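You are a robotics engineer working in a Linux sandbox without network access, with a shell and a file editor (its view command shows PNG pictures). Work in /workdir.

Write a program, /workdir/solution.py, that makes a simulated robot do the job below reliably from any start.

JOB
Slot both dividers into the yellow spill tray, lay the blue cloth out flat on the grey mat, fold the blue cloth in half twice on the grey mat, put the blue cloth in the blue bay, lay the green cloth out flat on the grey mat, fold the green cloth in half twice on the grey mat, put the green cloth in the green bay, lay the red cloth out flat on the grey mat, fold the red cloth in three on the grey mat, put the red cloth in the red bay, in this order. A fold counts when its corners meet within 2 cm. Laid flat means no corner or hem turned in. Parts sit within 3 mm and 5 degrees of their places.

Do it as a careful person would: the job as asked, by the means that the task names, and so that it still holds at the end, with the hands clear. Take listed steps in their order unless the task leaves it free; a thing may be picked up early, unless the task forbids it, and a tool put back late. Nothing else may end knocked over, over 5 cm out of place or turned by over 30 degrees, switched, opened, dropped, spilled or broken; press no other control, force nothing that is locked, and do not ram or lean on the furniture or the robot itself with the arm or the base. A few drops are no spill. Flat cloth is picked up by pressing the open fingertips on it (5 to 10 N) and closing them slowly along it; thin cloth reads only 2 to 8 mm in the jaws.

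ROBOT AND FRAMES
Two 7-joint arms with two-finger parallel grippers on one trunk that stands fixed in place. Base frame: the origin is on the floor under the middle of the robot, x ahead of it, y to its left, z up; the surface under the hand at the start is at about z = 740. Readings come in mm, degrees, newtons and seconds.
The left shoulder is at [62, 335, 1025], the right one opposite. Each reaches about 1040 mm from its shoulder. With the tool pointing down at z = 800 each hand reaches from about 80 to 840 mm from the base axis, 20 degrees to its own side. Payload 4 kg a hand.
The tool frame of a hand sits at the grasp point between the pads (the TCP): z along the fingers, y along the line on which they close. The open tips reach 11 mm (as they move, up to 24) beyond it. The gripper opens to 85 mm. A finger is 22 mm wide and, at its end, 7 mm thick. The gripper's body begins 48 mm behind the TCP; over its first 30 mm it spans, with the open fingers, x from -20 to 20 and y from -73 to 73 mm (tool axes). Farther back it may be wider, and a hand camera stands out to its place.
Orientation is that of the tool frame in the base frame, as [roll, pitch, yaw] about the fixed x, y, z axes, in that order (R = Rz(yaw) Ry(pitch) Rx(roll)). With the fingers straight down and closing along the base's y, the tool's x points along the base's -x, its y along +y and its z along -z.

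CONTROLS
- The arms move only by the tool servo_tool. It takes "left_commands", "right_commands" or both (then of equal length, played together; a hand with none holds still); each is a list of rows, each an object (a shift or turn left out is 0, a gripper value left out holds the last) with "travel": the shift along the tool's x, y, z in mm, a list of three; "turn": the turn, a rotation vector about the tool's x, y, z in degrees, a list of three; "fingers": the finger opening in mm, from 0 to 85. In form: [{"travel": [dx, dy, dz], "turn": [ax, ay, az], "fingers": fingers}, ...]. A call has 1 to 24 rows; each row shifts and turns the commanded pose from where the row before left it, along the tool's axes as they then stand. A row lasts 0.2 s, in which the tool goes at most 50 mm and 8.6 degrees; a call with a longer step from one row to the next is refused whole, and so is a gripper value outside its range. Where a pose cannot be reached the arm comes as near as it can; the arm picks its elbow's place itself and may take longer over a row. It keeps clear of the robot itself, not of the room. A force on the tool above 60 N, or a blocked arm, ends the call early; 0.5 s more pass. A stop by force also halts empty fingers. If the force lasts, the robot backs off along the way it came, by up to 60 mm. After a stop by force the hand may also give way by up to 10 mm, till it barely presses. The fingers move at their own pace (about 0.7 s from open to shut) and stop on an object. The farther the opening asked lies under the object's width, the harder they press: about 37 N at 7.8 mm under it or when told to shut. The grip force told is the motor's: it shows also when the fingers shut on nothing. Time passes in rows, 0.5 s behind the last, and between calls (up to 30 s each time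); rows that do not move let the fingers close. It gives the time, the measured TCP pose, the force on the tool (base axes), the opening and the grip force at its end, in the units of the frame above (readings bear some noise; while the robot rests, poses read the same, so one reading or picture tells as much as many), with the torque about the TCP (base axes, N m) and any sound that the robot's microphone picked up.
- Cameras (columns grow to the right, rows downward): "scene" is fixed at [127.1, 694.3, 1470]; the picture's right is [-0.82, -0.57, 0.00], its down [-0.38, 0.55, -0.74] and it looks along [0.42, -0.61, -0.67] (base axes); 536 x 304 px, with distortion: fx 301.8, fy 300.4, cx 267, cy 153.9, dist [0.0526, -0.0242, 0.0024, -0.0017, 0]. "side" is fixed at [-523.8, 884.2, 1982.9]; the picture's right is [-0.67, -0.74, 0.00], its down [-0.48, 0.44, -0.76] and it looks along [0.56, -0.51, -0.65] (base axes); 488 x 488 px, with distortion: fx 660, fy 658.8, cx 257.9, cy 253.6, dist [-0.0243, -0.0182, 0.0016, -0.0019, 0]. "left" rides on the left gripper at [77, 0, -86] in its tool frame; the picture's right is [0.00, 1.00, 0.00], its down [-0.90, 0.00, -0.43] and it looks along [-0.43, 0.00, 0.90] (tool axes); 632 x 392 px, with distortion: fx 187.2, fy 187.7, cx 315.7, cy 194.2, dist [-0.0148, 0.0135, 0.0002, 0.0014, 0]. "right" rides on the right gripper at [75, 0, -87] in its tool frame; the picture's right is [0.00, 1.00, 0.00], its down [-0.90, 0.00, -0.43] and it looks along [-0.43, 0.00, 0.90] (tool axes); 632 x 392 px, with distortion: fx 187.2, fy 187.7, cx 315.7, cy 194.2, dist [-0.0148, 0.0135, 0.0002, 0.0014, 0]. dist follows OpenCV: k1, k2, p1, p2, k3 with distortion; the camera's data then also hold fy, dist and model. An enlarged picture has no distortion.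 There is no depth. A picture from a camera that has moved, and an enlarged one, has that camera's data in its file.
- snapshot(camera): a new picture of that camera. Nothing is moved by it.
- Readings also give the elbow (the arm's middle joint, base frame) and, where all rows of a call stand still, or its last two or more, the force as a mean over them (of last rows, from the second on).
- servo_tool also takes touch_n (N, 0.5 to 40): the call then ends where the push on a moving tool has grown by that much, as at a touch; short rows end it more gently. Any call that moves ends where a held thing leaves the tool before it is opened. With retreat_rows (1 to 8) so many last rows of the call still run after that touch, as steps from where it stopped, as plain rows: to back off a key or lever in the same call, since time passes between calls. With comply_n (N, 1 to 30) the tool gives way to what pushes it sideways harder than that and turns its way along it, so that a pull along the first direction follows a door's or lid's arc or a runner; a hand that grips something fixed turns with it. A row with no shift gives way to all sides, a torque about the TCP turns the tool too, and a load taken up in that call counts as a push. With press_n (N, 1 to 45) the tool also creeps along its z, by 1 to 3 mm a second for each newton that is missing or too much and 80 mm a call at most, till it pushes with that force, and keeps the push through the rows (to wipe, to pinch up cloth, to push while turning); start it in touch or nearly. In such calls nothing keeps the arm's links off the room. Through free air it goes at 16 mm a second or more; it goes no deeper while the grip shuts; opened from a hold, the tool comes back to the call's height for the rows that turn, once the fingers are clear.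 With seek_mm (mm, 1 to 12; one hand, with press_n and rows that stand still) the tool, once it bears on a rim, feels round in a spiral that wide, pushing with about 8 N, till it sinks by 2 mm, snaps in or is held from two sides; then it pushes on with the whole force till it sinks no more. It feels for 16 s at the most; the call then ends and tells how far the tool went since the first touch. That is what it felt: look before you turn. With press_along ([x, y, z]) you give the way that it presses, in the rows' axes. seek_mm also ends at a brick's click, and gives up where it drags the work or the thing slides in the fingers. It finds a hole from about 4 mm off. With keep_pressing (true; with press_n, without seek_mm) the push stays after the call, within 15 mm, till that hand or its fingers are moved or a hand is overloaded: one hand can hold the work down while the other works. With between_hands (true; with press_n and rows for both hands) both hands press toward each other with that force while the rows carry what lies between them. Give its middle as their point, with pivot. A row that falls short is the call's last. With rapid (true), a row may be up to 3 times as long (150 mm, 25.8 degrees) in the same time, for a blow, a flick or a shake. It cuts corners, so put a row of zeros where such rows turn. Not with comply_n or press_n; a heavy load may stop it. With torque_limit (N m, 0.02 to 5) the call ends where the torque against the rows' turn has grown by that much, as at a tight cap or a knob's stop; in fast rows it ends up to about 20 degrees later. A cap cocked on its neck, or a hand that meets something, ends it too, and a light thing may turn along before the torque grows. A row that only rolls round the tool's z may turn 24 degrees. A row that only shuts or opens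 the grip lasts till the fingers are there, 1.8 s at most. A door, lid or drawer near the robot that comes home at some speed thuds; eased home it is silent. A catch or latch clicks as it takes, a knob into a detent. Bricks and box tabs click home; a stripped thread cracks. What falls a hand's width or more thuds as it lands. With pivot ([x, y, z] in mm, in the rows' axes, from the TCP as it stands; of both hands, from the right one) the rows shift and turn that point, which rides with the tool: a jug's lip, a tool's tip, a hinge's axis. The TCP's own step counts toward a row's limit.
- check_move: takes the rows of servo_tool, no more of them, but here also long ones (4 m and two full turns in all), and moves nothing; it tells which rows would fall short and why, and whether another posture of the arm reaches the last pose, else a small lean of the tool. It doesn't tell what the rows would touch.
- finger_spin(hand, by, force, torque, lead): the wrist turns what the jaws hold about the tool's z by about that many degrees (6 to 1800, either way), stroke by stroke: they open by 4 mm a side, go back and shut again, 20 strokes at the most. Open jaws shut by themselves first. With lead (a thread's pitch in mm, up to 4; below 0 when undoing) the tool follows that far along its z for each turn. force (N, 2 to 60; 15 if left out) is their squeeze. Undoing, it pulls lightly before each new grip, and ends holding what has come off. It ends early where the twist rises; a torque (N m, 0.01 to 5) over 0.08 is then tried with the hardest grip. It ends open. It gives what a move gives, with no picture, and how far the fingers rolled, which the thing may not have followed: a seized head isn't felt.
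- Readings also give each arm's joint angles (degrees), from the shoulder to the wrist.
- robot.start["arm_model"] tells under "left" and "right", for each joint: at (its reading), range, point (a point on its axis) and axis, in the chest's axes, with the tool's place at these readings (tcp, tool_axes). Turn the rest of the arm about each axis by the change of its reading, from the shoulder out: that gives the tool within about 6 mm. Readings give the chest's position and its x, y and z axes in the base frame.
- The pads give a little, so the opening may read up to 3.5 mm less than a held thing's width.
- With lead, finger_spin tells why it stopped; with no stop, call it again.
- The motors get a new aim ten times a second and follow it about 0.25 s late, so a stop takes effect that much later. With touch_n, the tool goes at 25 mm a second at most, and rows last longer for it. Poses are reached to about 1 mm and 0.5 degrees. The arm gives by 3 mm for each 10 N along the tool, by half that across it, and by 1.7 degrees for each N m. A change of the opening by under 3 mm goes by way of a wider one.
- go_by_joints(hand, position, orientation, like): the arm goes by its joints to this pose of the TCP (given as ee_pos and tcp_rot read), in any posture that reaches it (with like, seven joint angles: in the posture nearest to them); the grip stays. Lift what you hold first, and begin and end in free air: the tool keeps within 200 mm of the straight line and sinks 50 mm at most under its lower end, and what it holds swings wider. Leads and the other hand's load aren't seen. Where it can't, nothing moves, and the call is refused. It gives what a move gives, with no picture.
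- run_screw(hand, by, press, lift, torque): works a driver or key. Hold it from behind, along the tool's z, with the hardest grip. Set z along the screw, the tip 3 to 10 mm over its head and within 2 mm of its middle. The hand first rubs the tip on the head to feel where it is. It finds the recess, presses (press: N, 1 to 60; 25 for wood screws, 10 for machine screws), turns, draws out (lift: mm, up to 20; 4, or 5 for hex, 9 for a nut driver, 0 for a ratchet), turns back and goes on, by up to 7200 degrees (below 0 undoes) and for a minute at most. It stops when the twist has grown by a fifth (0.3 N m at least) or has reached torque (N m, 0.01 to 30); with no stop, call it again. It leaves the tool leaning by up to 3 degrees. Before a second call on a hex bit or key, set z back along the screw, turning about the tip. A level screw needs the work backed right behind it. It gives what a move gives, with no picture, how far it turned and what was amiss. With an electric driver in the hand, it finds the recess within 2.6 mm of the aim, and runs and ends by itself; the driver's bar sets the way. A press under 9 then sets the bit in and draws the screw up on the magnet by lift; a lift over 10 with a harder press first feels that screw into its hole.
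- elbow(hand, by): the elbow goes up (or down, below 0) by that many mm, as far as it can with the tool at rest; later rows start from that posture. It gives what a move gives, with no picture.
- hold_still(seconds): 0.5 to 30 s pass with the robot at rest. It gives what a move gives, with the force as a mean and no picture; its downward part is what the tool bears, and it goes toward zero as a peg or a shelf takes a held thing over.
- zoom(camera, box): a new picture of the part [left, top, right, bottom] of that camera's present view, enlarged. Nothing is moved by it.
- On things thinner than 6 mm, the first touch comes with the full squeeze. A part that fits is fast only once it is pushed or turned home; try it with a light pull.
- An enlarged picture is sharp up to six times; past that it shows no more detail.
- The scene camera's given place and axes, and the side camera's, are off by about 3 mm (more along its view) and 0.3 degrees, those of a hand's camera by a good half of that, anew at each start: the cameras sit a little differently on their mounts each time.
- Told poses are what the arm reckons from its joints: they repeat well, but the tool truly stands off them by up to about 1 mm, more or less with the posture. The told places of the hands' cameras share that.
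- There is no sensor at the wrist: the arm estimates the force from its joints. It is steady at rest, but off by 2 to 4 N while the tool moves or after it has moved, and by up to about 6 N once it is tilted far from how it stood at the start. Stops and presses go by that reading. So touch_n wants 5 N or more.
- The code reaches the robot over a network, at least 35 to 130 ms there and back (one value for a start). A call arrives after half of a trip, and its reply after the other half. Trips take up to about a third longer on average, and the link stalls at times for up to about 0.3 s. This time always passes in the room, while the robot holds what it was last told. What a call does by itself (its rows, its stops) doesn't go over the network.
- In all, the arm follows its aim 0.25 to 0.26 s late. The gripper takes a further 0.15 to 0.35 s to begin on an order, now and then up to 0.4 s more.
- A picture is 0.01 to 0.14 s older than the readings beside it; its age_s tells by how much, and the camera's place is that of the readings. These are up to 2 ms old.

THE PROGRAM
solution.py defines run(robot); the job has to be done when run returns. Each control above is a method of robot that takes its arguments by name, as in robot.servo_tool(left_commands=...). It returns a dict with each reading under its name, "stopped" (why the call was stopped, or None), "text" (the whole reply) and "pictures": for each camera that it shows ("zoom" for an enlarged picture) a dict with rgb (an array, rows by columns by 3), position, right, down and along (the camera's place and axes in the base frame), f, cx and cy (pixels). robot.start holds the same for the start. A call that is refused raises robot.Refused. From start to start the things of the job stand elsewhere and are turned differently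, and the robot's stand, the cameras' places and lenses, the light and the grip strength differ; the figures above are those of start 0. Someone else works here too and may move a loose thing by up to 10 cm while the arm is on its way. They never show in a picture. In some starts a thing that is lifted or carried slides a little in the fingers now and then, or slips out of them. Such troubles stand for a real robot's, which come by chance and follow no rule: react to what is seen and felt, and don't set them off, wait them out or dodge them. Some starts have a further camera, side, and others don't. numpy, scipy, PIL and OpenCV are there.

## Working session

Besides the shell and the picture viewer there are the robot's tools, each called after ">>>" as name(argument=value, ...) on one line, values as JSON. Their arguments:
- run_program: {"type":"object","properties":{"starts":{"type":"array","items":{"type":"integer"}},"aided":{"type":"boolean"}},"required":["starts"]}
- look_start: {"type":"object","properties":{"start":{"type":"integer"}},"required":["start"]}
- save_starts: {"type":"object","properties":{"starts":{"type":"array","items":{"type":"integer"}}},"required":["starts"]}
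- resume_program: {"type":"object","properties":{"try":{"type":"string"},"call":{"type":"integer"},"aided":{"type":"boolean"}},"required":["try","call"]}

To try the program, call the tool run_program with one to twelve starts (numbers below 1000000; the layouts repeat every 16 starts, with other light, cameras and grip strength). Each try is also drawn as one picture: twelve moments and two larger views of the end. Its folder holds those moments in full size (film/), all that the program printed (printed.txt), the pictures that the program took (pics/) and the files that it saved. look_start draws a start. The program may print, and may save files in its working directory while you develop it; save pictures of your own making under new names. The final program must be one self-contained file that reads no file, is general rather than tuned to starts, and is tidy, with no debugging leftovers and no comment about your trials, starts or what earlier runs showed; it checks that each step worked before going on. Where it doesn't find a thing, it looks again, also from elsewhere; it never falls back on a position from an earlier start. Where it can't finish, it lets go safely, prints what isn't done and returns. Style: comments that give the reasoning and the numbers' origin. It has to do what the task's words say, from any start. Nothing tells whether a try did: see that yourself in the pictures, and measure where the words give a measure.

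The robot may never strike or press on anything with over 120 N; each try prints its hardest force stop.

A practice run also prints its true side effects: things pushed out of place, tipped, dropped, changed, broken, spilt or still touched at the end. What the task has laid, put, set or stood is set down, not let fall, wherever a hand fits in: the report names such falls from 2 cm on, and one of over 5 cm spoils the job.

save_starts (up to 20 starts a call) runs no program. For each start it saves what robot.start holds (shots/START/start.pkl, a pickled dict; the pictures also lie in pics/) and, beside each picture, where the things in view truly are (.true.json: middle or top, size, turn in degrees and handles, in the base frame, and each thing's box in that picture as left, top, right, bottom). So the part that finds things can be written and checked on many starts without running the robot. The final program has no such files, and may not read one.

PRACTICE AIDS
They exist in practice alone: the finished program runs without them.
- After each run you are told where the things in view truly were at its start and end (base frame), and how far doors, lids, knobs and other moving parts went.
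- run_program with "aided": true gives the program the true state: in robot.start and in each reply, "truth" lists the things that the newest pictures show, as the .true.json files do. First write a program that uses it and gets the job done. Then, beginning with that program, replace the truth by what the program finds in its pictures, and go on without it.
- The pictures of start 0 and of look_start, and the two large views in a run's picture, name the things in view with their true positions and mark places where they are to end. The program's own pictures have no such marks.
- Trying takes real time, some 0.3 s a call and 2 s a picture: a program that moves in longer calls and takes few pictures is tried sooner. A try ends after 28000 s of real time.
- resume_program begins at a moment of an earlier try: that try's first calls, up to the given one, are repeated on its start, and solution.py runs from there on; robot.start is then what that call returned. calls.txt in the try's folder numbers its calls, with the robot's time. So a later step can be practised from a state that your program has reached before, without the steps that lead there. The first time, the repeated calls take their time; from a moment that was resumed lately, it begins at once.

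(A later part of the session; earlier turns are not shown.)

>>> run_program(starts=[0,1,2,3,4,5,6,7,8,9,10,11], aided=true)

```text
start 0: the program ran to its end; ended at 321 s after 152 calls; force stops 0; side effects: none; picture: runs/046_start0/film.png
truly, at the start (base frame, mm): long divider middle [787.0, -132.0, 760.0], turned -90.0 degrees; short divider middle [673.0, -217.0, 765.0], turned -84.0 degrees; blue cloth middle [387.0, 435.0, 757.0], its own corners [[378.0, 500.0, 741.0], [314.0, 404.0, 743.0], [398.0, 325.0, 743.0], [471.0, 517.0, 741.0]], 36% lying open; grey mat top [425.0, 60.0, 741.0], turned -90.0 degrees; blue bay top [369.0, -222.0, 744.0], turned -90.0 degrees; green cloth middle [704.0, 400.0, 755.0], its own corners [[713.0, 438.0, 741.0], [775.0, 392.0, 741.0], [700.0, 462.0, 773.0], [620.0, 463.0, 741.0]], 26% lying open; green bay top [540.0, -222.0, 744.0], turned -90.0 degrees; red cloth middle [686.0, 115.0, 758.0], its own corners [[669.0, 129.0, 741.0], [765.0, 20.0, 742.0], [666.0, 57.0, 781.0], [664.0, 231.0, 742.0]], 27% lying open; red bay top [455.0, -374.0, 744.0], turned -90.0 degrees; spill tray middle [455.0, -290.0, 757.0], turned -90.0 degrees; divider stand middle [694.0, -214.0, 748.0], turned -84.0 degrees
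truly, at the end (base frame, mm): long divider middle [787.0, -132.0, 760.0], turned -90.0 degrees; short divider middle [673.0, -217.0, 765.0], turned -84.0 degrees; blue cloth middle [373.0, -218.0, 750.0], its own corners [[426.0, -161.0, 754.0], [440.0, -161.0, 745.0], [438.0, -161.0, 751.0], [420.0, -151.0, 751.0]], 26% lying open; grey mat top [425.0, 60.0, 741.0], turned -90.0 degrees; blue bay top [369.0, -222.0, 744.0], turned -90.0 degrees; green cloth middle [704.0, 400.0, 755.0], its own corners [[713.0, 438.0, 741.0], [775.0, 392.0, 741.0], [700.0, 462.0, 773.0], [620.0, 463.0, 741.0]], 26% lying open; green bay top [540.0, -222.0, 744.0], turned -90.0 degrees; red cloth middle [686.0, 115.0, 758.0], its own corners [[669.0, 129.0, 741.0], [765.0, 20.0, 742.0], [666.0, 57.0, 781.0], [664.0, 231.0, 742.0]], 27% lying open; red bay top [455.0, -374.0, 744.0], turned -90.0 degrees; spill tray middle [455.0, -290.0, 757.0], turned -90.0 degrees; divider stand middle [694.0, -214.0, 748.0], turned -84.0 degrees

start 1: the program ran to its end; ended at 242 s after 116 calls; force stops 0; side effects: none; picture: runs/046_start1/film.png
truly, at the start (base frame, mm): long divider middle [771.0, -281.0, 765.0], turned -108.0 degrees; short divider middle [729.0, -267.0, 765.0], turned -108.0 degrees; blue cloth middle [445.0, 393.0, 754.0], its own corners [[407.0, 454.0, 741.0], [381.0, 362.0, 741.0], [520.0, 265.0, 746.0], [518.0, 496.0, 741.0]], 48% lying open; grey mat top [475.0, 10.0, 741.0], turned -90.0 degrees; blue bay top [419.0, -272.0, 744.0], turned -90.0 degrees; green cloth middle [697.0, 333.0, 754.0], its own corners [[696.0, 364.0, 741.0], [770.0, 334.0, 741.0], [719.0, 409.0, 769.0], [597.0, 367.0, 741.0]], 27% lying open; green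 bay top [590.0, -272.0, 744.0], turned -90.0 degrees; red cloth middle [757.0, 106.0, 757.0], its own corners [[735.0, 132.0, 741.0], [772.0, -6.0, 742.0], [715.0, 162.0, 759.0], [721.0, 220.0, 741.0]], 23% lying open; red bay top [505.0, -424.0, 744.0], turned -90.0 degrees; spill tray middle [505.0, -340.0, 757.0], turned -90.0 degrees; divider stand middle [750.0, -274.0, 748.0], turned -108.0 degrees
truly, at the end (base frame, mm): long divider middle [771.0, -281.0, 765.0], turned -108.0 degrees; short divider middle [729.0, -267.0, 765.0], turned -108.0 degrees; blue cloth middle [445.0, 393.0, 754.0], its own corners [[407.0, 454.0, 741.0], [381.0, 362.0, 741.0], [520.0, 265.0, 746.0], [519.0, 496.0, 741.0]], 48% lying open; grey mat top [475.0, 10.0, 741.0], turned -90.0 degrees; blue bay top [419.0, -272.0, 744.0], turned -90.0 degrees; green cloth middle [475.0, 11.0, 743.0], its own corners [[599.0, 136.0, 752.0], [601.0, -115.0, 751.0], [347.0, -117.0, 745.0], [351.0, 135.0, 742.0]], 98% lying open; green bay top [590.0, -272.0, 744.0], turned -90.0 degrees; red cloth middle [757.0, 106.0, 757.0], its own corners [[735.0, 132.0, 741.0], [772.0, -6.0, 742.0], [715.0, 162.0, 759.0], [721.0, 220.0, 741.0]], 23% lying open; red bay top [505.0, -424.0, 744.0], turned -90.0 degrees; spill tray middle [505.0, -340.0, 757.0], turned -90.0 degrees; divider stand middle [750.0, -274.0, 748.0], turned -108.0 degrees

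start 2: the program ran to its end; ended at 290 s after 131 calls; force stops 0; side effects: none; picture: runs/046_start2/film.png
truly, at the start (base frame, mm): long divider middle [758.0, -299.0, 765.0], turned -95.0 degrees; short divider middle [714.0, -295.0, 765.0], turned -95.0 degrees; blue cloth middle [423.0, 335.0, 757.0], its own corners [[426.0, 369.0, 742.0], [373.0, 296.0, 741.0], [430.0, 255.0, 741.0], [505.0, 408.0, 742.0]], 26% lying open; grey mat top [475.0, -40.0, 741.0], turned -90.0 degrees; blue bay top [419.0, -322.0, 744.0], turned -90.0 degrees; green cloth middle [791.0, 272.0, 755.0], its own corners [[807.0, 308.0, 741.0], [870.0, 258.0, 741.0], [794.0, 340.0, 770.0], [675.0, 303.0, 741.0]], 26% lying open; green bay top [590.0, -322.0, 744.0], turned -90.0 degrees; red cloth middle [712.0, 9.0, 757.0], its own corners [[698.0, 31.0, 741.0], [723.0, -98.0, 742.0], [687.0, 24.0, 774.0], [672.0, 127.0, 741.0]], 25% lying open; red bay top [505.0, -474.0, 744.0], turned -90.0 degrees; spill tray middle [505.0, -390.0, 757.0], turned -90.0 degrees; divider stand middle [736.0, -297.0, 748.0], turned -95.0 degrees
truly, at the end (base frame, mm): long divider middle [758.0, -299.0, 765.0], turned -95.0 degrees; short divider middle [714.0, -295.0, 765.0], turned -95.0 degrees; blue cloth middle [423.0, 335.0, 757.0], its own corners [[426.0, 369.0, 742.0], [373.0, 296.0, 741.0], [430.0, 255.0, 741.0], [505.0, 408.0, 742.0]], 26% lying open; grey mat top [475.0, -40.0, 741.0], turned -90.0 degrees; blue bay top [419.0, -322.0, 744.0], turned -90.0 degrees; green cloth middle [791.0, 272.0, 755.0], its own corners [[807.0, 308.0, 741.0], [870.0, 258.0, 741.0], [794.0, 340.0, 770.0], [675.0, 303.0, 741.0]], 26% lying open; green bay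 top [590.0, -322.0, 744.0], turned -90.0 degrees; red cloth middle [462.0, -75.0, 744.0], its own corners [[603.0, -154.0, 751.0], [575.0, 70.0, 742.0], [320.0, 48.0, 743.0], [349.0, -155.0, 757.0]], 83% lying open; red bay top [505.0, -474.0, 744.0], turned -90.0 degrees; spill tray middle [505.0, -390.0, 757.0], turned -90.0 degrees; divider stand middle [736.0, -297.0, 748.0], turned -95.0 degrees

start 3: the program ran to its end; ended at 179 s after 80 calls; force stops 0; side effects: none; picture: runs/046_start3/film.png
truly, at the start (base frame, mm): long divider middle [781.0, -309.0, 765.0], turned -108.0 degrees; short divider middle [739.0, -296.0, 765.0], turned -108.0 degrees; blue cloth middle [442.0, 313.0, 757.0], its own corners [[404.0, 375.0, 741.0], [380.0, 275.0, 741.0], [542.0, 212.0, 741.0], [488.0, 426.0, 741.0]], 43% lying open; grey mat top [475.0, 10.0, 741.0], turned -90.0 degrees; blue bay top [419.0, -272.0, 744.0], turned -90.0 degrees; green cloth middle [723.0, 342.0, 758.0], its own corners [[736.0, 378.0, 741.0], [780.0, 289.0, 760.0], [753.0, 373.0, 789.0], [622.0, 386.0, 741.0]], 25% lying open; green bay top [590.0, -272.0, 744.0], turned -90.0 degrees; red cloth middle [721.0, 88.0, 759.0], its own corners [[682.0, 117.0, 741.0], [738.0, -8.0, 742.0], [687.0, 78.0, 785.0], [667.0, 195.0, 741.0]], 24% lying open; red bay top [505.0, -424.0, 744.0], turned -90.0 degrees; spill tray middle [505.0, -340.0, 757.0], turned -90.0 degrees; divider stand middle [760.0, -302.0, 748.0], turned -108.0 degrees
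truly, at the end (base frame, mm): long divider middle [781.0, -309.0, 765.0], turned -108.0 degrees; short divider middle [739.0, -296.0, 765.0], turned -108.0 degrees; blue cloth middle [420.0, -262.0, 749.0], its own corners [[483.0, -189.0, 751.0], [474.0, -205.0, 749.0], [479.0, -223.0, 757.0], [481.0, -190.0, 745.0]], 28% lying open; grey mat top [475.0, 10.0, 741.0], turned -90.0 degrees; blue bay top [419.0, -272.0, 744.0], turned -90.0 degrees; green cloth middle [723.0, 342.0, 758.0], its own corners [[736.0, 378.0, 741.0], [780.0, 289.0, 760.0], [753.0, 373.0, 789.0], [622.0, 386.0, 741.0]], 25% lying open; green bay top [590.0, -272.0, 744.0], turned -90.0 degrees; red cloth middle [721.0, 88.0, 759.0], its own corners [[682.0, 117.0, 741.0], [738.0, -8.0, 742.0], [687.0, 78.0, 785.0], [667.0, 195.0, 741.0]], 24% lying open; red bay top [505.0, -424.0, 744.0], turned -90.0 degrees; spill tray middle [505.0, -340.0, 757.0], turned -90.0 degrees; divider stand middle [760.0, -302.0, 748.0], turned -108.0 degrees

start 4: the program ran to its end; ended at 248 s after 130 calls; force stops 0; side effects: none; picture: runs/046_start4/film.png
truly, at the start (base frame, mm): long divider middle [751.0, -164.0, 760.0], turned -78.0 degrees; short divider middle [623.0, -165.0, 765.0], turned -87.0 degrees; blue cloth middle [387.0, 436.0, 759.0], its own corners [[368.0, 489.0, 741.0], [326.0, 406.0, 741.0], [416.0, 316.0, 742.0], [457.0, 512.0, 741.0]], 38% lying open; grey mat top [375.0, 110.0, 741.0], turned -90.0 degrees; blue bay top [319.0, -172.0, 744.0], turned -90.0 degrees; green cloth middle [664.0, 370.0, 756.0], its own corners [[679.0, 399.0, 741.0], [723.0, 331.0, 751.0], [671.0, 432.0, 776.0], [573.0, 435.0, 741.0]], 25% lying open;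 green bay top [490.0, -172.0, 744.0], turned -90.0 degrees; red cloth middle [610.0, 176.0, 758.0], its own corners [[587.0, 196.0, 741.0], [643.0, 82.0, 742.0], [571.0, 225.0, 768.0], [570.0, 296.0, 741.0]], 23% lying open; red bay top [405.0, -324.0, 744.0], turned -90.0 degrees; spill tray middle [405.0, -240.0, 757.0], turned -90.0 degrees; divider stand middle [644.0, -164.0, 748.0], turned -87.0 degrees
truly, at the end (base frame, mm): long divider middle [751.0, -164.0, 760.0], turned -78.0 degrees; short divider middle [623.0, -165.0, 765.0], turned -87.0 degrees; blue cloth middle [387.0, 436.0, 759.0], its own corners [[368.0, 489.0, 741.0], [326.0, 406.0, 741.0], [416.0, 316.0, 742.0], [457.0, 512.0, 741.0]], 38% lying open; grey mat top [375.0, 110.0, 741.0], turned -90.0 degrees; blue bay top [319.0, -172.0, 744.0], turned -90.0 degrees; green cloth middle [411.0, 155.0, 747.0], its own corners [[457.0, 226.0, 752.0], [461.0, 218.0, 748.0], [469.0, 215.0, 743.0], [471.0, 211.0, 754.0]], 26% lying open; green bay top [490.0, -172.0, 744.0], turned -90.0 degrees; red cloth middle [610.0, 176.0, 758.0], its own corners [[587.0, 196.0, 741.0], [643.0, 82.0, 742.0], [571.0, 225.0, 768.0], [567.0, 295.0, 741.0]], 23% lying open; red bay top [405.0, -324.0, 744.0], turned -90.0 degrees

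start 5: the program ran to its end; ended at 354 s after 155 calls; force stops 0; side effects: none; picture: runs/046_start5/film.png
truly, at the start (base frame, mm): long divider middle [889.0, -279.0, 760.0], turned -86.0 degrees; short divider middle [727.0, -247.0, 765.0], turned -96.0 degrees; blue cloth middle [448.0, 350.0, 755.0], its own corners [[412.0, 415.0, 741.0], [390.0, 321.0, 747.0], [525.0, 230.0, 744.0], [513.0, 457.0, 741.0]], 46% lying open; grey mat top [475.0, 10.0, 741.0], turned -90.0 degrees; blue bay top [419.0, -272.0, 744.0], turned -90.0 degrees; green cloth middle [686.0, 363.0, 754.0], its own corners [[691.0, 402.0, 741.0], [774.0, 373.0, 755.0], [682.0, 422.0, 763.0], [573.0, 361.0, 741.0]], 29% lying open; green bay top [590.0, -272.0, 744.0], turned -90.0 degrees; red cloth middle [800.0, 99.0, 760.0], its own corners [[771.0, 132.0, 741.0], [794.0, -2.0, 742.0], [762.0, 104.0, 780.0], [789.0, 221.0, 741.0]], 26% lying open; red bay top [505.0, -424.0, 744.0], turned -90.0 degrees; spill tray middle [505.0, -340.0, 757.0], turned -90.0 degrees
truly, at the end (base frame, mm): long divider middle [889.0, -279.0, 760.0], turned -86.0 degrees; short divider middle [727.0, -247.0, 765.0], turned -96.0 degrees; blue cloth middle [447.0, 348.0, 754.0], its own corners [[389.0, 418.0, 741.0], [389.0, 320.0, 745.0], [525.0, 225.0, 744.0], [525.0, 455.0, 741.0]], 48% lying open; grey mat top [475.0, 10.0, 741.0], turned -90.0 degrees; blue bay top [419.0, -272.0, 744.0], turned -90.0 degrees; green cloth middle [686.0, 363.0, 754.0], its own corners [[691.0, 402.0, 741.0], [774.0, 373.0, 755.0], [682.0, 422.0, 763.0], [573.0, 361.0, 741.0]], 29% lying open; green bay top [590.0, -272.0, 744.0], turned -90.0 degrees; red cloth middle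 [503.0, -440.0, 750.0], its own corners [[626.0, -372.0, 745.0], [626.0, -453.0, 749.0], [387.0, -480.0, 762.0], [379.0, -409.0, 766.0]], 35% lying open; red bay top [505.0, -424.0, 744.0], turned -90.0 degrees; spill tray middle [505.0, -340.0, 757.0], turned -90.0 degrees; divider stand middle [749.0, -249.0, 748.0], turned -96.0 degrees

start 6: the program ran to its end; ended at 256 s after 113 calls; force stops 0; side effects: none; picture: runs/046_start6/film.png
truly, at the start (base frame, mm): long divider middle [815.0, -217.0, 760.0], turned 76.0 degrees; short divider middle [688.0, -235.0, 765.0], turned -99.0 degrees; blue cloth middle [427.0, 450.0, 756.0], its own corners [[401.0, 524.0, 741.0], [378.0, 414.0, 742.0], [456.0, 378.0, 741.0], [508.0, 543.0, 741.0]], 41% lying open; grey mat top [425.0, 60.0, 741.0], turned -90.0 degrees; blue bay top [369.0, -222.0, 744.0], turned -90.0 degrees; green cloth middle [748.0, 392.0, 756.0], its own corners [[770.0, 428.0, 741.0], [806.0, 362.0, 741.0], [759.0, 455.0, 753.0], [674.0, 470.0, 743.0]], 25% lying open; green bay top [540.0, -222.0, 744.0], turned -90.0 degrees; red cloth middle [665.0, 98.0, 760.0], its own corners [[645.0, 123.0, 741.0], [683.0, -16.0, 742.0], [630.0, 66.0, 780.0], [627.0, 209.0, 741.0]], 24% lying open; red bay top [455.0, -374.0, 744.0], turned -90.0 degrees; spill tray middle [455.0, -290.0, 757.0], turned -90.0 degrees; divider stand middle [710.0, -238.0, 748.0], turned -99.0 degrees
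truly, at the end (base frame, mm): long divider middle [815.0, -217.0, 760.0], turned 76.0 degrees; short divider middle [688.0, -235.0, 765.0], turned -99.0 degrees; blue cloth middle [431.0, 50.0, 744.0], its own corners [[306.0, 176.0, 745.0], [560.0, 166.0, 746.0], [557.0, -43.0, 754.0], [307.0, -32.0, 758.0]], 89% lying open; grey mat top [425.0, 60.0, 741.0], turned -90.0 degrees; blue bay top [369.0, -222.0, 744.0], turned -90.0 degrees; green cloth middle [748.0, 392.0, 756.0], its own corners [[770.0, 428.0, 741.0], [806.0, 362.0, 741.0], [759.0, 455.0, 753.0], [674.0, 470.0, 743.0]], 25% lying open; green bay top [540.0, -222.0, 744.0], turned -90.0 degrees; red cloth middle [665.0, 98.0, 760.0], its own corners [[645.0, 123.0, 741.0], [683.0, -16.0, 742.0], [630.0, 66.0, 780.0], [627.0, 209.0, 741.0]], 24% lying open; red bay top [455.0, -374.0, 744.0], turned -90.0 degrees; spill tray middle [455.0, -290.0, 757.0], turned -90.0 degrees; divider stand middle [710.0, -238.0, 748.0], turned -99.0 degrees

start 7: the program ran to its end; ended at 244 s after 118 calls; force stops 0; side effects: none; picture: runs/046_start7/film.png
truly, at the start (base frame, mm): long divider middle [881.0, -241.0, 760.0], turned 80.0 degrees; short divider middle [724.0, -126.0, 765.0], turned -86.0 degrees; blue cloth middle [455.0, 403.0, 757.0], its own corners [[444.0, 458.0, 741.0], [390.0, 398.0, 741.0], [539.0, 298.0, 745.0], [518.0, 499.0, 741.0]], 40% lying open; grey mat top [475.0, 60.0, 741.0], turned -90.0 degrees; blue bay top [419.0, -222.0, 744.0], turned -90.0 degrees; green cloth middle [759.0, 383.0, 755.0], its own corners [[775.0, 418.0, 741.0], [828.0, 354.0, 742.0], [755.0, 443.0, 758.0], [678.0, 458.0, 741.0]], 27% lying open; green bay top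 [590.0, -222.0, 744.0], turned -90.0 degrees; red cloth middle [701.0, 118.0, 759.0], its own corners [[677.0, 153.0, 741.0], [714.0, 22.0, 742.0], [657.0, 110.0, 798.0], [666.0, 237.0, 741.0]], 24% lying open; red bay top [505.0, -374.0, 744.0], turned -90.0 degrees; spill tray middle [505.0, -290.0, 757.0], turned -90.0 degrees; divider stand middle [746.0, -125.0, 748.0], turned -86.0 degrees
truly, at the end (base frame, mm): long divider middle [881.0, -241.0, 760.0], turned 80.0 degrees; short divider middle [724.0, -126.0, 765.0], turned -86.0 degrees; blue cloth middle [455.0, 403.0, 757.0], its own corners [[444.0, 458.0, 741.0], [390.0, 398.0, 741.0], [539.0, 298.0, 745.0], [518.0, 499.0, 741.0]], 40% lying open; grey mat top [475.0, 60.0, 741.0], turned -90.0 degrees; blue bay top [419.0, -222.0, 744.0], turned -90.0 degrees; green cloth middle [478.0, 67.0, 744.0], its own corners [[601.0, -66.0, 750.0], [356.0, -51.0, 756.0], [362.0, 200.0, 752.0], [605.0, 171.0, 742.0]], 97% lying open; green bay top [590.0, -222.0, 744.0], turned -90.0 degrees; red cloth middle [701.0, 118.0, 759.0], its own corners [[677.0, 153.0, 741.0], [714.0, 22.0, 742.0], [657.0, 110.0, 798.0], [666.0, 237.0, 741.0]], 24% lying open; red bay top [505.0, -374.0, 744.0], turned -90.0 degrees; spill tray middle [505.0, -290.0, 757.0], turned -90.0 degrees; divider stand middle [746.0, -125.0, 748.0], turned -86.0 degrees

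start 8: the program ran to its end; ended at 263 s after 117 calls; force stops 0; side effects: none; picture: runs/046_start8/film.png
truly, at the start (base frame, mm): long divider middle [867.0, -302.0, 760.0], turned 117.0 degrees; short divider middle [728.0, -270.0, 765.0], turned -90.0 degrees; blue cloth middle [464.0, 319.0, 754.0], its own corners [[418.0, 371.0, 741.0], [403.0, 271.0, 741.0], [574.0, 222.0, 743.0], [501.0, 440.0, 741.0]], 46% lying open; grey mat top [475.0, 10.0, 741.0], turned -90.0 degrees; blue bay top [419.0, -272.0, 744.0], turned -90.0 degrees; green cloth middle [715.0, 356.0, 756.0], its own corners [[714.0, 389.0, 741.0], [785.0, 344.0, 742.0], [725.0, 414.0, 762.0], [626.0, 407.0, 741.0]], 24% lying open; green bay top [590.0, -272.0, 744.0], turned -90.0 degrees; red cloth middle [723.0, 132.0, 756.0], its own corners [[710.0, 146.0, 741.0], [756.0, 5.0, 742.0], [667.0, 162.0, 746.0], [709.0, 250.0, 746.0]], 25% lying open; red bay top [505.0, -424.0, 744.0], turned -90.0 degrees; spill tray middle [505.0, -340.0, 757.0], turned -90.0 degrees; divider stand middle [750.0, -270.0, 748.0], turned -90.0 degrees
truly, at the end (base frame, mm): long divider middle [867.0, -302.0, 760.0], turned 117.0 degrees; short divider middle [728.0, -270.0, 765.0], turned -90.0 degrees; blue cloth middle [465.0, 317.0, 753.0], its own corners [[418.0, 371.0, 741.0], [401.0, 271.0, 741.0], [571.0, 213.0, 743.0], [501.0, 441.0, 741.0]], 48% lying open; grey mat top [475.0, 10.0, 741.0], turned -90.0 degrees; blue bay top [419.0, -272.0, 744.0], turned -90.0 degrees; green cloth middle [715.0, 356.0, 756.0], its own corners [[714.0, 389.0, 741.0], [785.0, 344.0, 742.0], [725.0, 414.0, 762.0], [626.0, 407.0, 741.0]], 24% lying open; green bay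 top [590.0, -272.0, 744.0], turned -90.0 degrees; red cloth middle [477.0, 4.0, 743.0], its own corners [[351.0, 152.0, 750.0], [350.0, -143.0, 751.0], [601.0, -144.0, 747.0], [592.0, 142.0, 750.0]], 99% lying open; red bay top [505.0, -424.0, 744.0], turned -90.0 degrees; spill tray middle [505.0, -340.0, 757.0], turned -90.0 degrees; divider stand middle [750.0, -270.0, 748.0], turned -90.0 degrees

start 9: the program ran to its end; ended at 248 s after 115 calls; force stops 0; side effects: none; picture: runs/046_start9/film.png
truly, at the start (base frame, mm): long divider middle [811.0, -153.0, 760.0], turned -128.0 degrees; short divider middle [691.0, -164.0, 765.0], turned -94.0 degrees; blue cloth middle [404.0, 391.0, 756.0], its own corners [[366.0, 468.0, 741.0], [356.0, 356.0, 741.0], [481.0, 275.0, 745.0], [495.0, 463.0, 741.0]], 41% lying open; grey mat top [425.0, 110.0, 741.0], turned -90.0 degrees; blue bay top [369.0, -172.0, 744.0], turned -90.0 degrees; green cloth middle [737.0, 438.0, 753.0], its own corners [[755.0, 484.0, 741.0], [806.0, 422.0, 742.0], [733.0, 502.0, 758.0], [650.0, 500.0, 741.0]], 25% lying open; green bay top [540.0, -172.0, 744.0], turned -90.0 degrees; red cloth middle [704.0, 178.0, 758.0], its own corners [[666.0, 199.0, 741.0], [727.0, 85.0, 742.0], [679.0, 218.0, 764.0], [662.0, 293.0, 741.0]], 24% lying open; red bay top [455.0, -324.0, 744.0], turned -90.0 degrees; spill tray middle [455.0, -240.0, 757.0], turned -90.0 degrees; divider stand middle [713.0, -166.0, 748.0], turned -94.0 degrees
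truly, at the end (base frame, mm): long divider middle [811.0, -153.0, 760.0], turned -128.0 degrees; short divider middle [691.0, -164.0, 765.0], turned -94.0 degrees; blue cloth middle [522.0, 119.0, 753.0], its own corners [[440.0, 85.0, 742.0], [499.0, 183.0, 743.0], [501.0, 72.0, 765.0], [462.0, 85.0, 746.0]], 22% lying open; grey mat top [425.0, 110.0, 741.0], turned -90.0 degrees; blue bay top [369.0, -172.0, 744.0], turned -90.0 degrees; green cloth middle [737.0, 438.0, 753.0], its own corners [[755.0, 484.0, 741.0], [806.0, 422.0, 742.0], [733.0, 502.0, 758.0], [650.0, 500.0, 741.0]], 25% lying open; green bay top [540.0, -172.0, 744.0], turned -90.0 degrees; red cloth middle [704.0, 178.0, 758.0], its own corners [[666.0, 199.0, 741.0], [727.0, 85.0, 742.0], [679.0, 218.0, 764.0], [662.0, 293.0, 741.0]], 24% lying open; red bay top [455.0, -324.0, 744.0], turned -90.0 degrees; spill tray middle [455.0, -240.0, 757.0], turned -90.0 degrees; divider stand middle [713.0, -166.0, 748.0], turned -94.0 degrees

start 10: the program ran to its end; ended at 348 s after 168 calls; force stops 0; side effects: none; picture: runs/046_start10/film.png
truly, at the start (base frame, mm): long divider middle [810.0, -235.0, 760.0], turned 65.0 degrees; short divider middle [683.0, -199.0, 765.0], turned -108.0 degrees; blue cloth middle [423.0, 327.0, 755.0], its own corners [[380.0, 354.0, 741.0], [396.0, 276.0, 741.0], [541.0, 249.0, 748.0], [447.0, 450.0, 741.0]], 44% lying open; grey mat top [425.0, 10.0, 741.0], turned -90.0 degrees; blue bay top [369.0, -272.0, 744.0], turned -90.0 degrees; green cloth middle [690.0, 276.0, 753.0], its own corners [[700.0, 311.0, 741.0], [766.0, 276.0, 741.0], [673.0, 338.0, 767.0], [601.0, 334.0, 741.0]], 27% lying open; green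 bay top [540.0, -272.0, 744.0], turned -90.0 degrees; red cloth middle [713.0, 50.0, 757.0], its own corners [[702.0, 63.0, 741.0], [756.0, -73.0, 742.0], [654.0, 48.0, 761.0], [694.0, 153.0, 741.0]], 25% lying open; red bay top [455.0, -424.0, 744.0], turned -90.0 degrees; spill tray middle [455.0, -340.0, 757.0], turned -90.0 degrees; divider stand middle [704.0, -206.0, 748.0], turned -108.0 degrees
truly, at the end (base frame, mm): long divider middle [810.0, -235.0, 760.0], turned 65.0 degrees; short divider middle [683.0, -199.0, 765.0], turned -108.0 degrees; blue cloth middle [422.0, 318.0, 752.0], its own corners [[358.0, 346.0, 743.0], [400.0, 275.0, 741.0], [539.0, 237.0, 746.0], [472.0, 447.0, 741.0]], 47% lying open; grey mat top [425.0, 10.0, 741.0], turned -90.0 degrees; blue bay top [369.0, -272.0, 744.0], turned -90.0 degrees; green cloth middle [544.0, -269.0, 751.0], its own corners [[601.0, -222.0, 764.0], [586.0, -206.0, 745.0], [608.0, -211.0, 750.0], [599.0, -212.0, 758.0]], 24% lying open; green bay top [540.0, -272.0, 744.0], turned -90.0 degrees; red cloth middle [713.0, 50.0, 757.0], its own corners [[702.0, 63.0, 741.0], [756.0, -73.0, 742.0], [654.0, 48.0, 761.0], [694.0, 153.0, 741.0]], 25% lying open; red bay top [455.0, -424.0, 744.0], turned -90.0 degrees; spill tray middle [455.0, -340.0, 757.0], turned -90.0 degrees; divider stand middle [704.0, -206.0, 748.0], turned -108.0 degrees

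start 11: the program ran to its end; ended at 296 s after 136 calls; force stops 0; side effects: none; picture: runs/046_start11/film.png
truly, at the start (base frame, mm): long divider middle [826.0, -270.0, 760.0], turned 65.0 degrees; short divider middle [672.0, -232.0, 765.0], turned -95.0 degrees; blue cloth middle [407.0, 258.0, 760.0], its own corners [[386.0, 313.0, 741.0], [324.0, 234.0, 746.0], [409.0, 191.0, 741.0], [453.0, 353.0, 741.0]], 31% lying open; grey mat top [425.0, -40.0, 741.0], turned -90.0 degrees; blue bay top [369.0, -322.0, 744.0], turned -90.0 degrees; green cloth middle [676.0, 305.0, 757.0], its own corners [[665.0, 348.0, 741.0], [744.0, 313.0, 741.0], [706.0, 370.0, 775.0], [554.0, 320.0, 741.0]], 26% lying open; green bay top [540.0, -322.0, 744.0], turned -90.0 degrees; red cloth middle [735.0, -17.0, 759.0], its own corners [[701.0, -2.0, 741.0], [763.0, -130.0, 742.0], [721.0, -29.0, 788.0], [653.0, 47.0, 741.0]], 25% lying open; red bay top [455.0, -474.0, 744.0], turned -90.0 degrees; spill tray middle [455.0, -390.0, 757.0], turned -90.0 degrees; divider stand middle [694.0, -233.0, 748.0], turned -95.0 degrees
truly, at the end (base frame, mm): long divider middle [826.0, -270.0, 760.0], turned 65.0 degrees; short divider middle [672.0, -232.0, 765.0], turned -95.0 degrees; blue cloth middle [406.0, 255.0, 757.0], its own corners [[385.0, 314.0, 741.0], [323.0, 232.0, 745.0], [410.0, 187.0, 741.0], [453.0, 354.0, 741.0]], 34% lying open; grey mat top [425.0, -40.0, 741.0], turned -90.0 degrees; blue bay top [369.0, -322.0, 744.0], turned -90.0 degrees; green cloth middle [676.0, 305.0, 757.0], its own corners [[665.0, 348.0, 741.0], [744.0, 313.0, 741.0], [706.0, 370.0, 775.0], [554.0, 320.0, 741.0]], 26% lying open; green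 bay top [540.0, -322.0, 744.0], turned -90.0 degrees; red cloth middle [430.0, -69.0, 744.0], its own corners [[305.0, -128.0, 758.0], [308.0, 70.0, 742.0], [563.0, 57.0, 742.0], [538.0, -142.0, 745.0]], 82% lying open; red bay top [455.0, -474.0, 744.0], turned -90.0 degrees; spill tray middle [455.0, -390.0, 757.0], turned -90.0 degrees; divider stand middle [694.0, -233.0, 748.0], turned -95.0 degrees
```

```bash
cd /workdir; python3 dev/ops.py $(ls -d runs/046_start* | sort -V) | grep -v NOPLAN; grep -h "QUART\|BARE" runs/046_*/log.txt
```

```text
== 046_start0 ['321.3']  begin blue  > 0.36;
   lay232 R8L2 2.3,2.3@2,3:20,21 s208 r1.6,1.6 > 0.94 z 1 3 1 14 | 253 256 234 254 m 0 8 15 1;
   lay224W L2R2 2.3,2.3@0,3:20,15 r1.6,1.6 > 0.98 z 11 1 9 1 | 254 253 256 258 m 5 2 5 4;
   foldA R0L0 2.3,2.3 > 0.51 z 12 8 1 3 d 34 35 225 243 | e 274 142;
   lay239W R0L0 2.3,3.2@2,0:30,15 r1.6,0.0 > 0.99 z 1 7 1 18 | 256 249 254 256 m 5 2 7 2;
   lay226W L8R2 2.3,2.3@1,0:17,17 r1.6,1.6 > 0.98 z 11 1 9 1 | 250 258 255 256 m 11 2 10 1;
   lay225W L8R2 2.3,2.3@2,3:17,5 r1.6,1.6 > 1.0 z 1 12 8 12 | 257 255 255 255 m 8 1 3 0;
   foldA R0L0 2.3,2.3 > 0.5 z 12 1 13 17 d 4 8 248 251 | e 263 129;
   foldC L5R24 3.6,4.4 > 0.26 z 10 1 5 5 d 14 3d 14 | e 130 133 !right hand out of reach, approached as f !right hand out of reach, approached as f !right hand out of reach, approached as f !right hand out of reach, approached as f;
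   stow R9 8.8 > 0.26 z 13 4 10 10 d 22 3d 23 | e 131 133;
== 046_start1 ['241.9']  begin green  > 0.27;
   single L0 3.2@3:16 > 0.38;
   lay327 L0R0 3.2,3.2@1,3:21,28 s277 > 0.36;
   lay327 R0L0 3.5,2.9@3,1:30,11 s292 > 0.37;
   lay224 R2L2 4.5,2.6@3,0:37,82 s237 r1.9,1.9 > 0.66;
   lay228W L2R2 1.9,1.9@1,2:13,19 r1.6,1.9 > 0.99 z 1 11 12 1 | 256 255 254 253 m 7 15 1 2;
   lay224W R2L2 1.6,1.9@2,1:19,15 r0.0,0.0 > 0.96 z 3 1 2 17 | 251 251 252 261 m 6 1 17 8;
   lay231W L2R2 2.6,2.6@0,1:11,17 r1.6,1.6 > 0.98 z 11 10 4 1 | 254 255 258 257 m 0 2 3 11 !TROUBLE time;
== 046_start2 ['290.4']  begin red  > 0.25;
   lay232 L2R2 2.4,2.4@3,1:20,15 s334 r1.5,2.0 > 0.51;
   lay175 R2L2 2.4,2.8@0,3:19,38 s180 r1.5,3.2 > 0.78;
   lay260 R2L2 2.4,2.0@0,1:16,17 s257 r1.5,0.0 > 0.96 z 13 1 1 1 | 254 292 254 296 m 9 3 1 2;
   lay222W R2L2 2.4,2.4@1,2:22,20 r1.5,2.0 > 0.99 z 5 12 9 20 | 255 293 253 303 m 2 1 3 8;
   foldA R0L0 2.8,7.6 > 0.66 z 10 13 10 1 d 99 113 254 256 | e 203 261;
   foldC L3R3 2.4,2.4 > 0.32 z 13 13 3 23 d 62 72 250 253 | e 100 264;
   lay209W R0L8 8.8,3.2@0,3:36,31 r2.8,2.0 > 0.83 !TROUBLE time;
== 046_start3 ['179.1']  begin blue  > 0.43;
   lay232 R8L2 2.1,2.5@2,3:20,21 s221 r2.1,1.5 > 0.97 z 4 2 8 12 | 254 255 254 255 m 1 1 3 1;
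   foldA R0L0 2.5,2.5 > 0.5 z 8 8 7 1 d 2 3 253 255 | e 260 131;
   foldC L5R24 2.9,4.0 > 0.26 z 4 5 15 1 d 13 3d 17 | e 130 133 !right hand out of reach, approached as f !right hand out of reach, approached as f !right hand out of reach, approached as f !right hand out of reach, approached as f;
   stow R9 8.7 > 0.28 z 10 8 16 4 d 34 3d 35 | e 138 127;
== 046_start4 ['247.5']  begin green  > 0.25;
   single L0 miss@3:19 > 0.26;
   single L0 2.9@3:62 > 0.36;
   lay132 L8R16 1.6,9.9@1,2:20,34 s134 r0.0,1.3 > 0.9 | 249 245 248 239 m 4 15 3 3;
   lay218W L2R2 2.3,2.3@1,0:25,17 r2.1,1.6 > 0.96 z 11 12 12 2 | 256 259 255 239 m 5 0 3 6;
   lay226W L2R8 2.3,2.3@3,0:15,17 r1.6,2.1 > 0.99 z 12 1 1 14 | 259 255 255 257 m 5 4 1 5;
   foldA R0L0 2.9,2.9 > 0.5 z 19 11 6 17 d 3 6 252 253 | e 261 131;
   foldC L5R32 4.4,3.9 > 0.26 z 11 7 2 13 d 21 3d 21 | e 136 145 !right hand out of reach, approached as f !right hand out of reach, approached as f !right hand out of reach, approached as f !right hand out of reach, approached as f !right hand out of reach, approached as f !right hand out of reach, approached as f;
   single L0 miss@3:34 > 0.26 !right hand out of reach, approached as f !right hand out of reach, approached as f !right hand out of reach, approached as f !right hand out of reach, approached as f !TROUBLE time !right hand out of reach, approached as f !right hand out of reach, approached as f;
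== 046_start5 ['353.6']  begin red  > 0.26;
   single L16 2.0@1:19 > 0.44;
   lay224 R2L2 2.0,3.6@1,0:30,11 s225 r2.0,3.2 > 0.47;
   lay232 L16R8 2.0,2.0@3,2:17,18 s246 r0.0,1.5 > 0.82;
   lay221 L8R2 2.4,8.8@1,2:17,19 s230 r1.5,1.5 > 0.98 z 0 14 9 16 | 255 295 255 293 m 7 5 2 1;
   lay260W L2R2 2.0,2.4@1,0:14,19 r0.0,1.5 > 0.95 z 14 1 1 1 | 245 297 258 294 m 6 1 4 5;
   lay228W L8R32 2.0,2.0@1,2:19,13 r1.5,0.0 > 0.97 z 1 15 13 17 | 254 294 253 295 m 2 1 4 5;
   foldA R8L0 2.8,4.1 > 0.65 z 18 18 15 1 d 110 119 240 250 | e 204 258;
   foldC L3R3 2.4,2.4 > 0.3 z 16 15 15 25 d 66 73 248 250 | e 98 262;
   stow R3 6.4 > 0.35 z 4 8 21 25 d 71 81 241 250 | e 111 255;
== 046_start6 ['256.3']  begin blue  > 0.41;
   lay327 R24L0 2.9,2.4@2,0:39,30 s249 > 0.45;
   lay207T R0L0 miss@1,0:25,30 > 0.46;
   lay219W R2L2 2.9,2.4@1,0:18,18 r2.4,1.6 > 0.95 z 14 14 1 3 | 245 249 251 255 m 4 3 6 4;
   lay224W L8R2 2.4,2.4@3,0:15,12 r1.6,1.6 > 0.96 z 5 3 1 12 | 251 244 251 259 m 11 4 0 5;
   lay221W L8R2 2.4,1.9@3,2:17,16 r1.6,1.6 > 0.97 z 5 10 11 12 | 253 253 256 257 m 5 1 4 3;
   foldA R0L0 3.2,3.5 > 0.5 z 3 2 16 14 d 15 20 235 250 | e 269 130;
   lay228W R0L0 2.4,2.9@1,0:27,22 r0.0,0.0 > 0.89 | 255 233 257 224 m 0 0 5 3 !TROUBLE time;
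== 046_start7 ['243.7']  begin green  > 0.27;
   single L0 miss@3:17 > 0.27;
   single L8 2.9@0:13 > 0.36;
   lay188 R2L2 2.4,1.9@0,3:9,18 s183 r1.7,0.0 > 0.97 z 1 0 1 2 | 258 251 246 258 m 3 7 6 6;
   lay227W L2R2 2.4,2.4@3,2:16,17 r1.7,1.7 > 0.98 z 11 3 7 13 | 255 255 259 253 m 2 2 21 3;
   lay225W L2R2 2.4,2.4@1,2:18,22 r1.7,1.7 > 0.98 z 3 11 10 1 | 255 261 255 254 m 3 11 3 0;
   lay224W L2R8 2.4,1.9@1,0:18,16 r1.7,1.7 > 0.98 z 6 1 3 21 | 259 257 251 256 m 5 15 0 15;
   lay222W L8R2 1.9,2.4@3,0:3,19 r1.7,1.7 > 0.97 z 9 15 11 1 | 252 256 252 257 m 7 1 15 4 !TROUBLE time;
== 046_start8 ['262.9']  begin red  > 0.25;
   lay232 R16L2 3.2,3.6@1,3:18,16 s332 r0.0,2.8 > 0.5;
   lay232 R2L2 2.0,2.0@0,3:18,32 s224 r0.0,2.4 > 0.87 | 247 250 260 281 m 23 4 6 5;
   lay233W R24L32 2.4,1.6@1,2:9,15 r2.0,0.0 > 0.97 z 0 24 4 7 | 251 294 256 293 m 2 19 1 15;
   lay226W L8R32 2.4,2.0@0,3:22,10 r2.0,0.0 > 0.97 z 14 7 6 9 | 251 287 257 294 m 13 2 3 1;
   lay227W L8R32 2.4,4.0@1,2:16,18 r0.0,1.6 > 0.97 z 1 11 14 6 | 296 251 289 254 m 14 4 0 5;
   lay259W R2L8 2.4,2.4@1,0:21,13 r2.0,1.6 > 0.99 z 9 10 6 9 | 297 257 293 258 m 0 2 2 14 !TROUBLE time;
== 046_start9 ['248.2']  begin blue  > 0.41;
   lay232 R8L8 1.8,2.4@2,3:18,20 s224 r0.0,1.8 > 0.96 z 1 1 4 15 | 255 248 254 249 m 0 2 2 2;
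   foldA R0L0 2.8,2.8 > 0.5 z 1 1 11 3 d 2 4 254 255 | e 263 130;
   foldC L5R24 2.1,5.2 > 0.27 z 1 16 11 1 d 6 11 14 150 | e 137 135 !right hand out of reach, approached as f !right hand out of reach, approached as f !right hand out of reach, approached as f !right hand out of reach, approached as f !right hand out of reach, approached as f !right hand out of reach, approached as f;
   single L0 miss@2:29 > 0.27 !right hand out of reach, approached as f !right hand out of reach, approached as f !left hand out of reach, approached as fa !right hand out of reach, approached as f;
   lay232 R2L8 miss@1,2:28,12 > 0.27 !right hand out of reach, approached as f !right hand out of reach, approached as f !right hand out of reach, approached as f;
   lay232 L2R16 3.1,2.1@1,2:85,100 s170 r3.5,1.8 > 0.22 !TROUBLE time;
== 046_start10 ['347.6']  begin green  > 0.27;
   single L0 2.3@3:19 > 0.74;
   lay226W R2L2 1.6,2.3@0,1:19,20 r0.0,1.6 > 0.99 z 1 13 3 1 | 258 252 255 257 m 1 2 2 8;
   foldA R0L0 8.8,2.3 > 0.5 z 1 1 1 3 d 16 20 232 235 | e 263 132;
   foldC L17R5 2.1,2.9 > 0.24 z 19 17 1 3 d 123 3d 123 | e 132 137;
   single L0 2.1@3:16 > 0.51;
   lay221 L2R2 2.3,2.3@1,0:59,50 s236 r2.1,2.1 > 0.74;
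   lay207 L2R2 2.3,2.3@2,3:21,6 s210 r1.6,2.1 > 0.97 z 1 8 11 1 | 256 247 256 258 m 6 6 9 4;
   foldA R0L0 2.3,2.1 > 0.5 z 10 1 14 3 d 4 17 237 241 | e 262 131;
   foldC L5R24 2.1,4.4 > 0.26 z 30 1 9 16 d 23 3d 34 | e 128 132 !right hand out of reach, approached as f !right hand out of reach, approached as f !right hand out of reach, approached as f !right hand out of reach, approached as f;
   stow R3 4.4 > 0.24 z 23 4 9 17 d 23 3d 29 | e 132 137;
== 046_start11 ['296.4']  begin red  > 0.25;
   lay232 L2R2 2.3,2.3@3,1:21,16 s335 r2.0,1.7 > 0.5;
   lay194 L2R2 miss@2,1:18,33 > 0.49;
   lay356 R0L0 2.0,3.3@1,3:14,16 s344 > 0.5;
   lay220 R2L2 2.3,2.3@2,3:17,27 s227 r1.7,2.0 > 0.95 z 0 15 10 13 | 255 283 253 292 m 7 9 2 4;
   lay222W R2L2 2.3,1.7@2,1:17,14 r1.7,0.0 > 0.98 z 9 5 12 1 | 250 297 255 296 m 0 4 8 3;
   foldA R0L0 2.3,2.6 > 0.67 z 1 8 14 22 d 99 113 247 254 | e 208 262;
   foldC L3R3 2.0,2.3 > 0.32 z 14 13 8 7 d 63 79 241 248 | e 110 267;
   lay209W R0L0 2.6,2.0@3,0:40,35 r1.3,0.0 > 0.82 !TROUBLE time;
 672 BARE False [461.4 -85.8]
 793 QUART True [130.2 133.4] 0.94 0.039
 280 BARE False [464.2 -89. ]
 384 QUART False [131.6 137.3] 0.85 0.212
 763 BARE False [458.  -90.9]
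 846 QUART True [127.8 131.8] 0.96 0.037
 250 BARE False [462.  -91.5]
 446 QUART True [130.  133.1] 0.94 0.028
 522 BARE False [461.  -38.5]
 636 QUART False [136.5 145.4] 0.6 0.658
 323 BARE False [465.5 -39.5]
 443 QUART False [137.4 134.9] 0.67 0.869
```

```bash
cd /workdir && cat dev/tagged.py; F=""; for s in 0 3 10 4 9; do F="$F $(python3 dev/tagged.py 'foldC|stow' runs/046_start$s)"; done; echo $F; HALF=110 python3 dev/show.py 5 300 $F; grep -A60 "OP foldC" runs/046_start3/log.txt | cut -c1-260 | head -90
```

```text
import pickle,glob,sys,re
for d in sys.argv[2:]:
    for n,t in re.findall(r'#(\d+) zoom \w+ (\S+)',open(d+'/log.txt').read()):
        if re.fullmatch(sys.argv[1],t): print(d+'/p%03d.pkl'%int(n))
runs/046_start0/p142.pkl runs/046_start0/p151.pkl runs/046_start3/p070.pkl runs/046_start3/p079.pkl runs/046_start10/p079.pkl runs/046_start10/p158.pkl runs/046_start10/p167.pkl runs/046_start4/p122.pkl runs/046_start9/p084.pkl
 214 OP foldC
 214 PLAN [('left', 5), ('right', 24)] [5, 24]
 222 #47 t=113.2  L p=[477.1 -61.8 845.7] F=[-2.1  0.3  1.4] gap=40.5 q=[ 53  48  16  71  -9  65 -37] R p=[349.5 -85.7 845.2] F=[-2.4  1.4  2.5] gap=40.5 q=[ 36  23 -22 135  79  26  49] 
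 222    K [[472, 162, 749], [468, -93, 749], [468, -96, 748], [471, 160, 742]]
 224 #48 t=114.0  L p=[452.7 -86.  836.8] F=[1.5 0.6 0.6] gap=40.5 q=[ 56  49  16  71  -9  64 -41] R p=[349.5 -85.4 835.4] F=[-1.8  0.1  2. ] gap=40.5 q=[ 37  25 -21 135  84  26  44] 
 224    K [[472, 162, 749], [468, -93, 749], [468, -96, 748], [471, 160, 742]]
 226 #49 t=115.1  L p=[450.8 -86.7 766.2] F=[-0.1 -0.4  1. ] gap=40.5 q=[ 56  55  14  74 -11  55 -39] R p=[349.  -85.4 769.4] F=[-2.9  0.2  0.9] gap=40.5 q=[ 33  40 -28 138 111  37  16] 
 226    K [[472, 162, 749], [468, -93, 749], [468, -96, 748], [471, 160, 742]]
 234 #50 t=117.3 {'press_n': 7.0} L p=[450.9 -86.9 765.2] F=[-0.4  0.3  6.6] gap=40.9 q=[ 55  55  14  75 -11  55 -39] R p=[349.4 -84.9 768.4] F=[-5.4  0.7  5.9] gap=40.9 q=[ 33  41 -28 138 111  37  16] 
 234    K [[472, 162, 749], [468, -93, 750], [468, -96, 748], [471, 160, 742]]
 248 #51 t=120.1 {'press_n': 7.0} L p=[451.2 -70.9 767.4] F=[-1.2 -4.   6.6] gap=2.9 q=[ 55  53  14  78 -10  53 -38] R p=[350.2 -66.3 768.6] F=[-1.9 -5.5  4.4] gap=4.0 q=[ 35  41 -28 135 107  37  20] 
 248    K [[472, 160, 749], [466, -70, 767], [469, -70, 743], [470, 159, 742]]
 248 GAPS [2.9, 4.0]
 250 #52 zoom left bare
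 250 BARE False [462.  -91.5]
 250 PINCH [2.9, 4.0] [33, 113] [1, 1]
 280 #53 t=123.9  L p=[455.  140.5 770.5] F=[-2.3 -2.   2. ] gap=2.9 q=[-24  54 -33 115 -37  24  38] R p=[352.2 138.8 774.4] F=[-2.8 -2.1  4. ] gap=4.0 q=[ 67  76 -26  46  54 102  97] 
 280    K [[473, 158, 749], [468, 141, 769], [472, 125, 753], [470, 159, 742]]
 280    corner in tool left [13.  -1.5  0.6] right [-105.2    7.1   48.2]
 280 ENDGAP [2.9]
 315 #54 t=129.5  L p=[455.1 140.9 770.8] F=[-0.6 -1.8  2.1] gap=14.1 q=[-24  54 -33 115 -37  24  38] 
 315    K [[472, 161, 746], [463, 148, 770], [470, 127, 764], [470, 160, 742]]
 324 #55 t=130.4  L p=[455.  158.7 791.5] F=[-2.2 -1.8 -1.1] gap=14.1 q=[-26  50 -32 115 -36  28  37] 
 324    K [[471, 162, 749], [463, 150, 773], [469, 131, 767], [470, 160, 742]]
 335 #56 t=131.6  L p=[454.9 158.5 851.7] F=[-1.6 -0.8  0.7] gap=40.1 q=[-26  41 -31 114 -35  36  32] 
 335    K [[471, 162, 749], [462, 153, 771], [468, 132, 766], [470, 160, 742]]
 357 #57 t=133.8  L p=[455.5  80.  775.5] F=[ 0.1 -0.2  0.4] gap=25.3 q=[ 40  43   9  99  -3  40 -30] 
 357    K [[471, 162, 749], [462, 154, 770], [468, 133, 767], [470, 160, 742]]
 378 #58 t=135.8  L p=[455.  133.2 775.2] F=[-0.5 -2.9  2. ] gap=25.3 q=[ 35  41   8 105  -3  36 -25] 
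 378    K [[471, 162, 748], [458, 165, 751], [458, 163, 756], [470, 160, 742]]
 393 #59 t=137.6 {'press_n': 5, 'keep_pressing': True} L p=[454.8 133.1 771.3] F=[0.1 0.2 2.7] gap=25.3 q=[ 35  41   8 105  -3  36 -25] 
 393    K [[471, 162, 745], [457, 165, 748], [458, 163, 749], [470, 160, 742]]
 393 ENDGAP [3.6]
 403 #60 t=138.7  R p=[352.2 138.6 773.9] F=[-3.  -1.1 -0.4] gap=15.6 q=[ 67  76 -26  46  54 102  97] 
 403    K [[471, 162, 744], [458, 166, 746], [458, 163, 747], [470, 160, 742]]
 408 #61 t=139.7  R p=[341.2 155.5 793.1] F=[-1.9 -1.5 -0.4] gap=15.6 q=[ 69  76 -26  40  53 106  99] 
 408    K [[471, 162, 744], [458, 166, 746], [458, 163, 747], [470, 160, 742]]
 414 #62 t=141.2  R p=[340.9 155.8 828.6] F=[-2.9 -2.  -0.9] gap=39.5 q=[ 70  74 -25  39  53 108 101] !! right hand out of reach, approached as far as the arm can: row 2 (row 2: the arm would meet the other arm; short by 5.0 mm and 0.0 degrees)
 414    K [[471, 162, 744], [458, 166, 746], [458, 163, 747], [470, 160, 742]]
 420 #63 t=142.5  R p=[342.1 148.9 827.4] F=[-2.9 -0.7 -1.2] gap=24.9 q=[ 67  70 -27  48  52 102  96] !! right hand out of reach, approached as far as the arm can: row 1 (row 1: the arm would meet the other arm; short by 6.0 mm and 4.0 degrees)
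 420    K [[471, 162, 744], [458, 166, 746], [459, 163, 747], [470, 160, 742]]
 423 #64 t=143.3  R p=[342.1 148.9 827.2] F=[-3.2 -1.5 -1. ] gap=24.9 q=[ 67  70 -27  48  52 102  96] !! right hand out of reach, approached as far as the arm can: row 1 (row 1: the arm would meet the other arm; short by 7.0 mm and 6.0 degrees)
 423    K [[471, 162, 744], [458, 166, 746], [459, 163, 747], [470, 160, 742]]
 430 #65 t=145.1 {'press_n': 5, 'keep_pressing': True} R p=[345.9 144.8 821.2] F=[-4.1 -0.7  0.6] gap=24.9 q=[ 67  70 -26  50  52 101  95] 
 430    K [[471, 162, 744], [458, 166, 746], [459, 163, 747], [470, 160, 742]]
 434 #66 t=145.9  L p=[454.7 134.1 788.5] F=[-1.1  0.5  2.3] gap=25.3 q=[ 35  39   8 105  -2  38 -25] R p=[345.7 144.1 832.8] F=[-3.3  0.2  0.5] gap=24.9 q=[ 67  69 -27  50  52 102  96] !! right hand out of reach, approached as far as the arm can: row 1 (row 1
 434    K [[471, 162, 745], [459, 166, 746], [460, 160, 756], [470, 160, 742]]
 441 #67 t=152.5  L p=[ 385.7  101.7 1035.8] F=[ 0.9 -0.6  0.9] gap=25.3 q=[ 13  16 -29  92   8  74 -43] R p=[ 411.  -332.4  951.7] F=[-2.9  1.4  1.9] gap=24.9 q=[  5  11   4 113   3  54  13] 
 441    K [[471, 162, 745], [459, 166, 746], [460, 160, 756], [470, 160, 742]]
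 442 #68 t=153.5  L p=[ 375.2   95.4 1057. ] F=[ 0.1 -0.3  1.6] gap=25.3 q=[ 14  14 -29  90   7  78 -44] R p=[ 421.5 -370.9  960.8] F=[-3.6 -1.   0.7] gap=24.9 q=[  0  13   8 109  -2  58   9] 
 442    K [[471, 162, 745], [459, 166, 746], [460, 160, 756], [470, 160, 742]]
 444 #69 t=155.6 {'hand': 'left'} L p=[ 375.2   95.6 1056.2] F=[ 0.4 -0.3  0.4] gap=25.3 q=[ 35  12  -1  91   0  77 -36] 
 446 #70 zoom left foldC
 446 STATE 0.26 760.0 edges [ 4. 13. 12. 17.] diag 16 13 [[471, 162, 745], [459, 166, 746], [460, 160, 756], [470, 160, 742]]
 446 SEEN 16317 [125. 129. 128. 130.] [4. 1. 2. 2.] [[340, 158], [344, 33], [473, 34], [470, 162]] EXT [130. 133.]
 446 FITS True [130.  133.1] 0.94
 446 QUART True [130.  133.1] 0.94 0.028
 446 OP stow
 446 PLAN [('right', 9)] [9]
 451 #71 t=159.8  L p=[419.  348.5 960.3] F=[ 0.3 -0.7  0.3] gap=25.3 q=[  6  12  11 109  -3  58   6] R p=[412.5  46.9 836.2] F=[-1.6  1.9 -0.7] gap=45.6 q=[ 40  43  -3  84  -6  57 -38] 
 451    K [[471, 162, 745], [459, 166, 746], [460, 160, 756], [470, 160, 742]]
```

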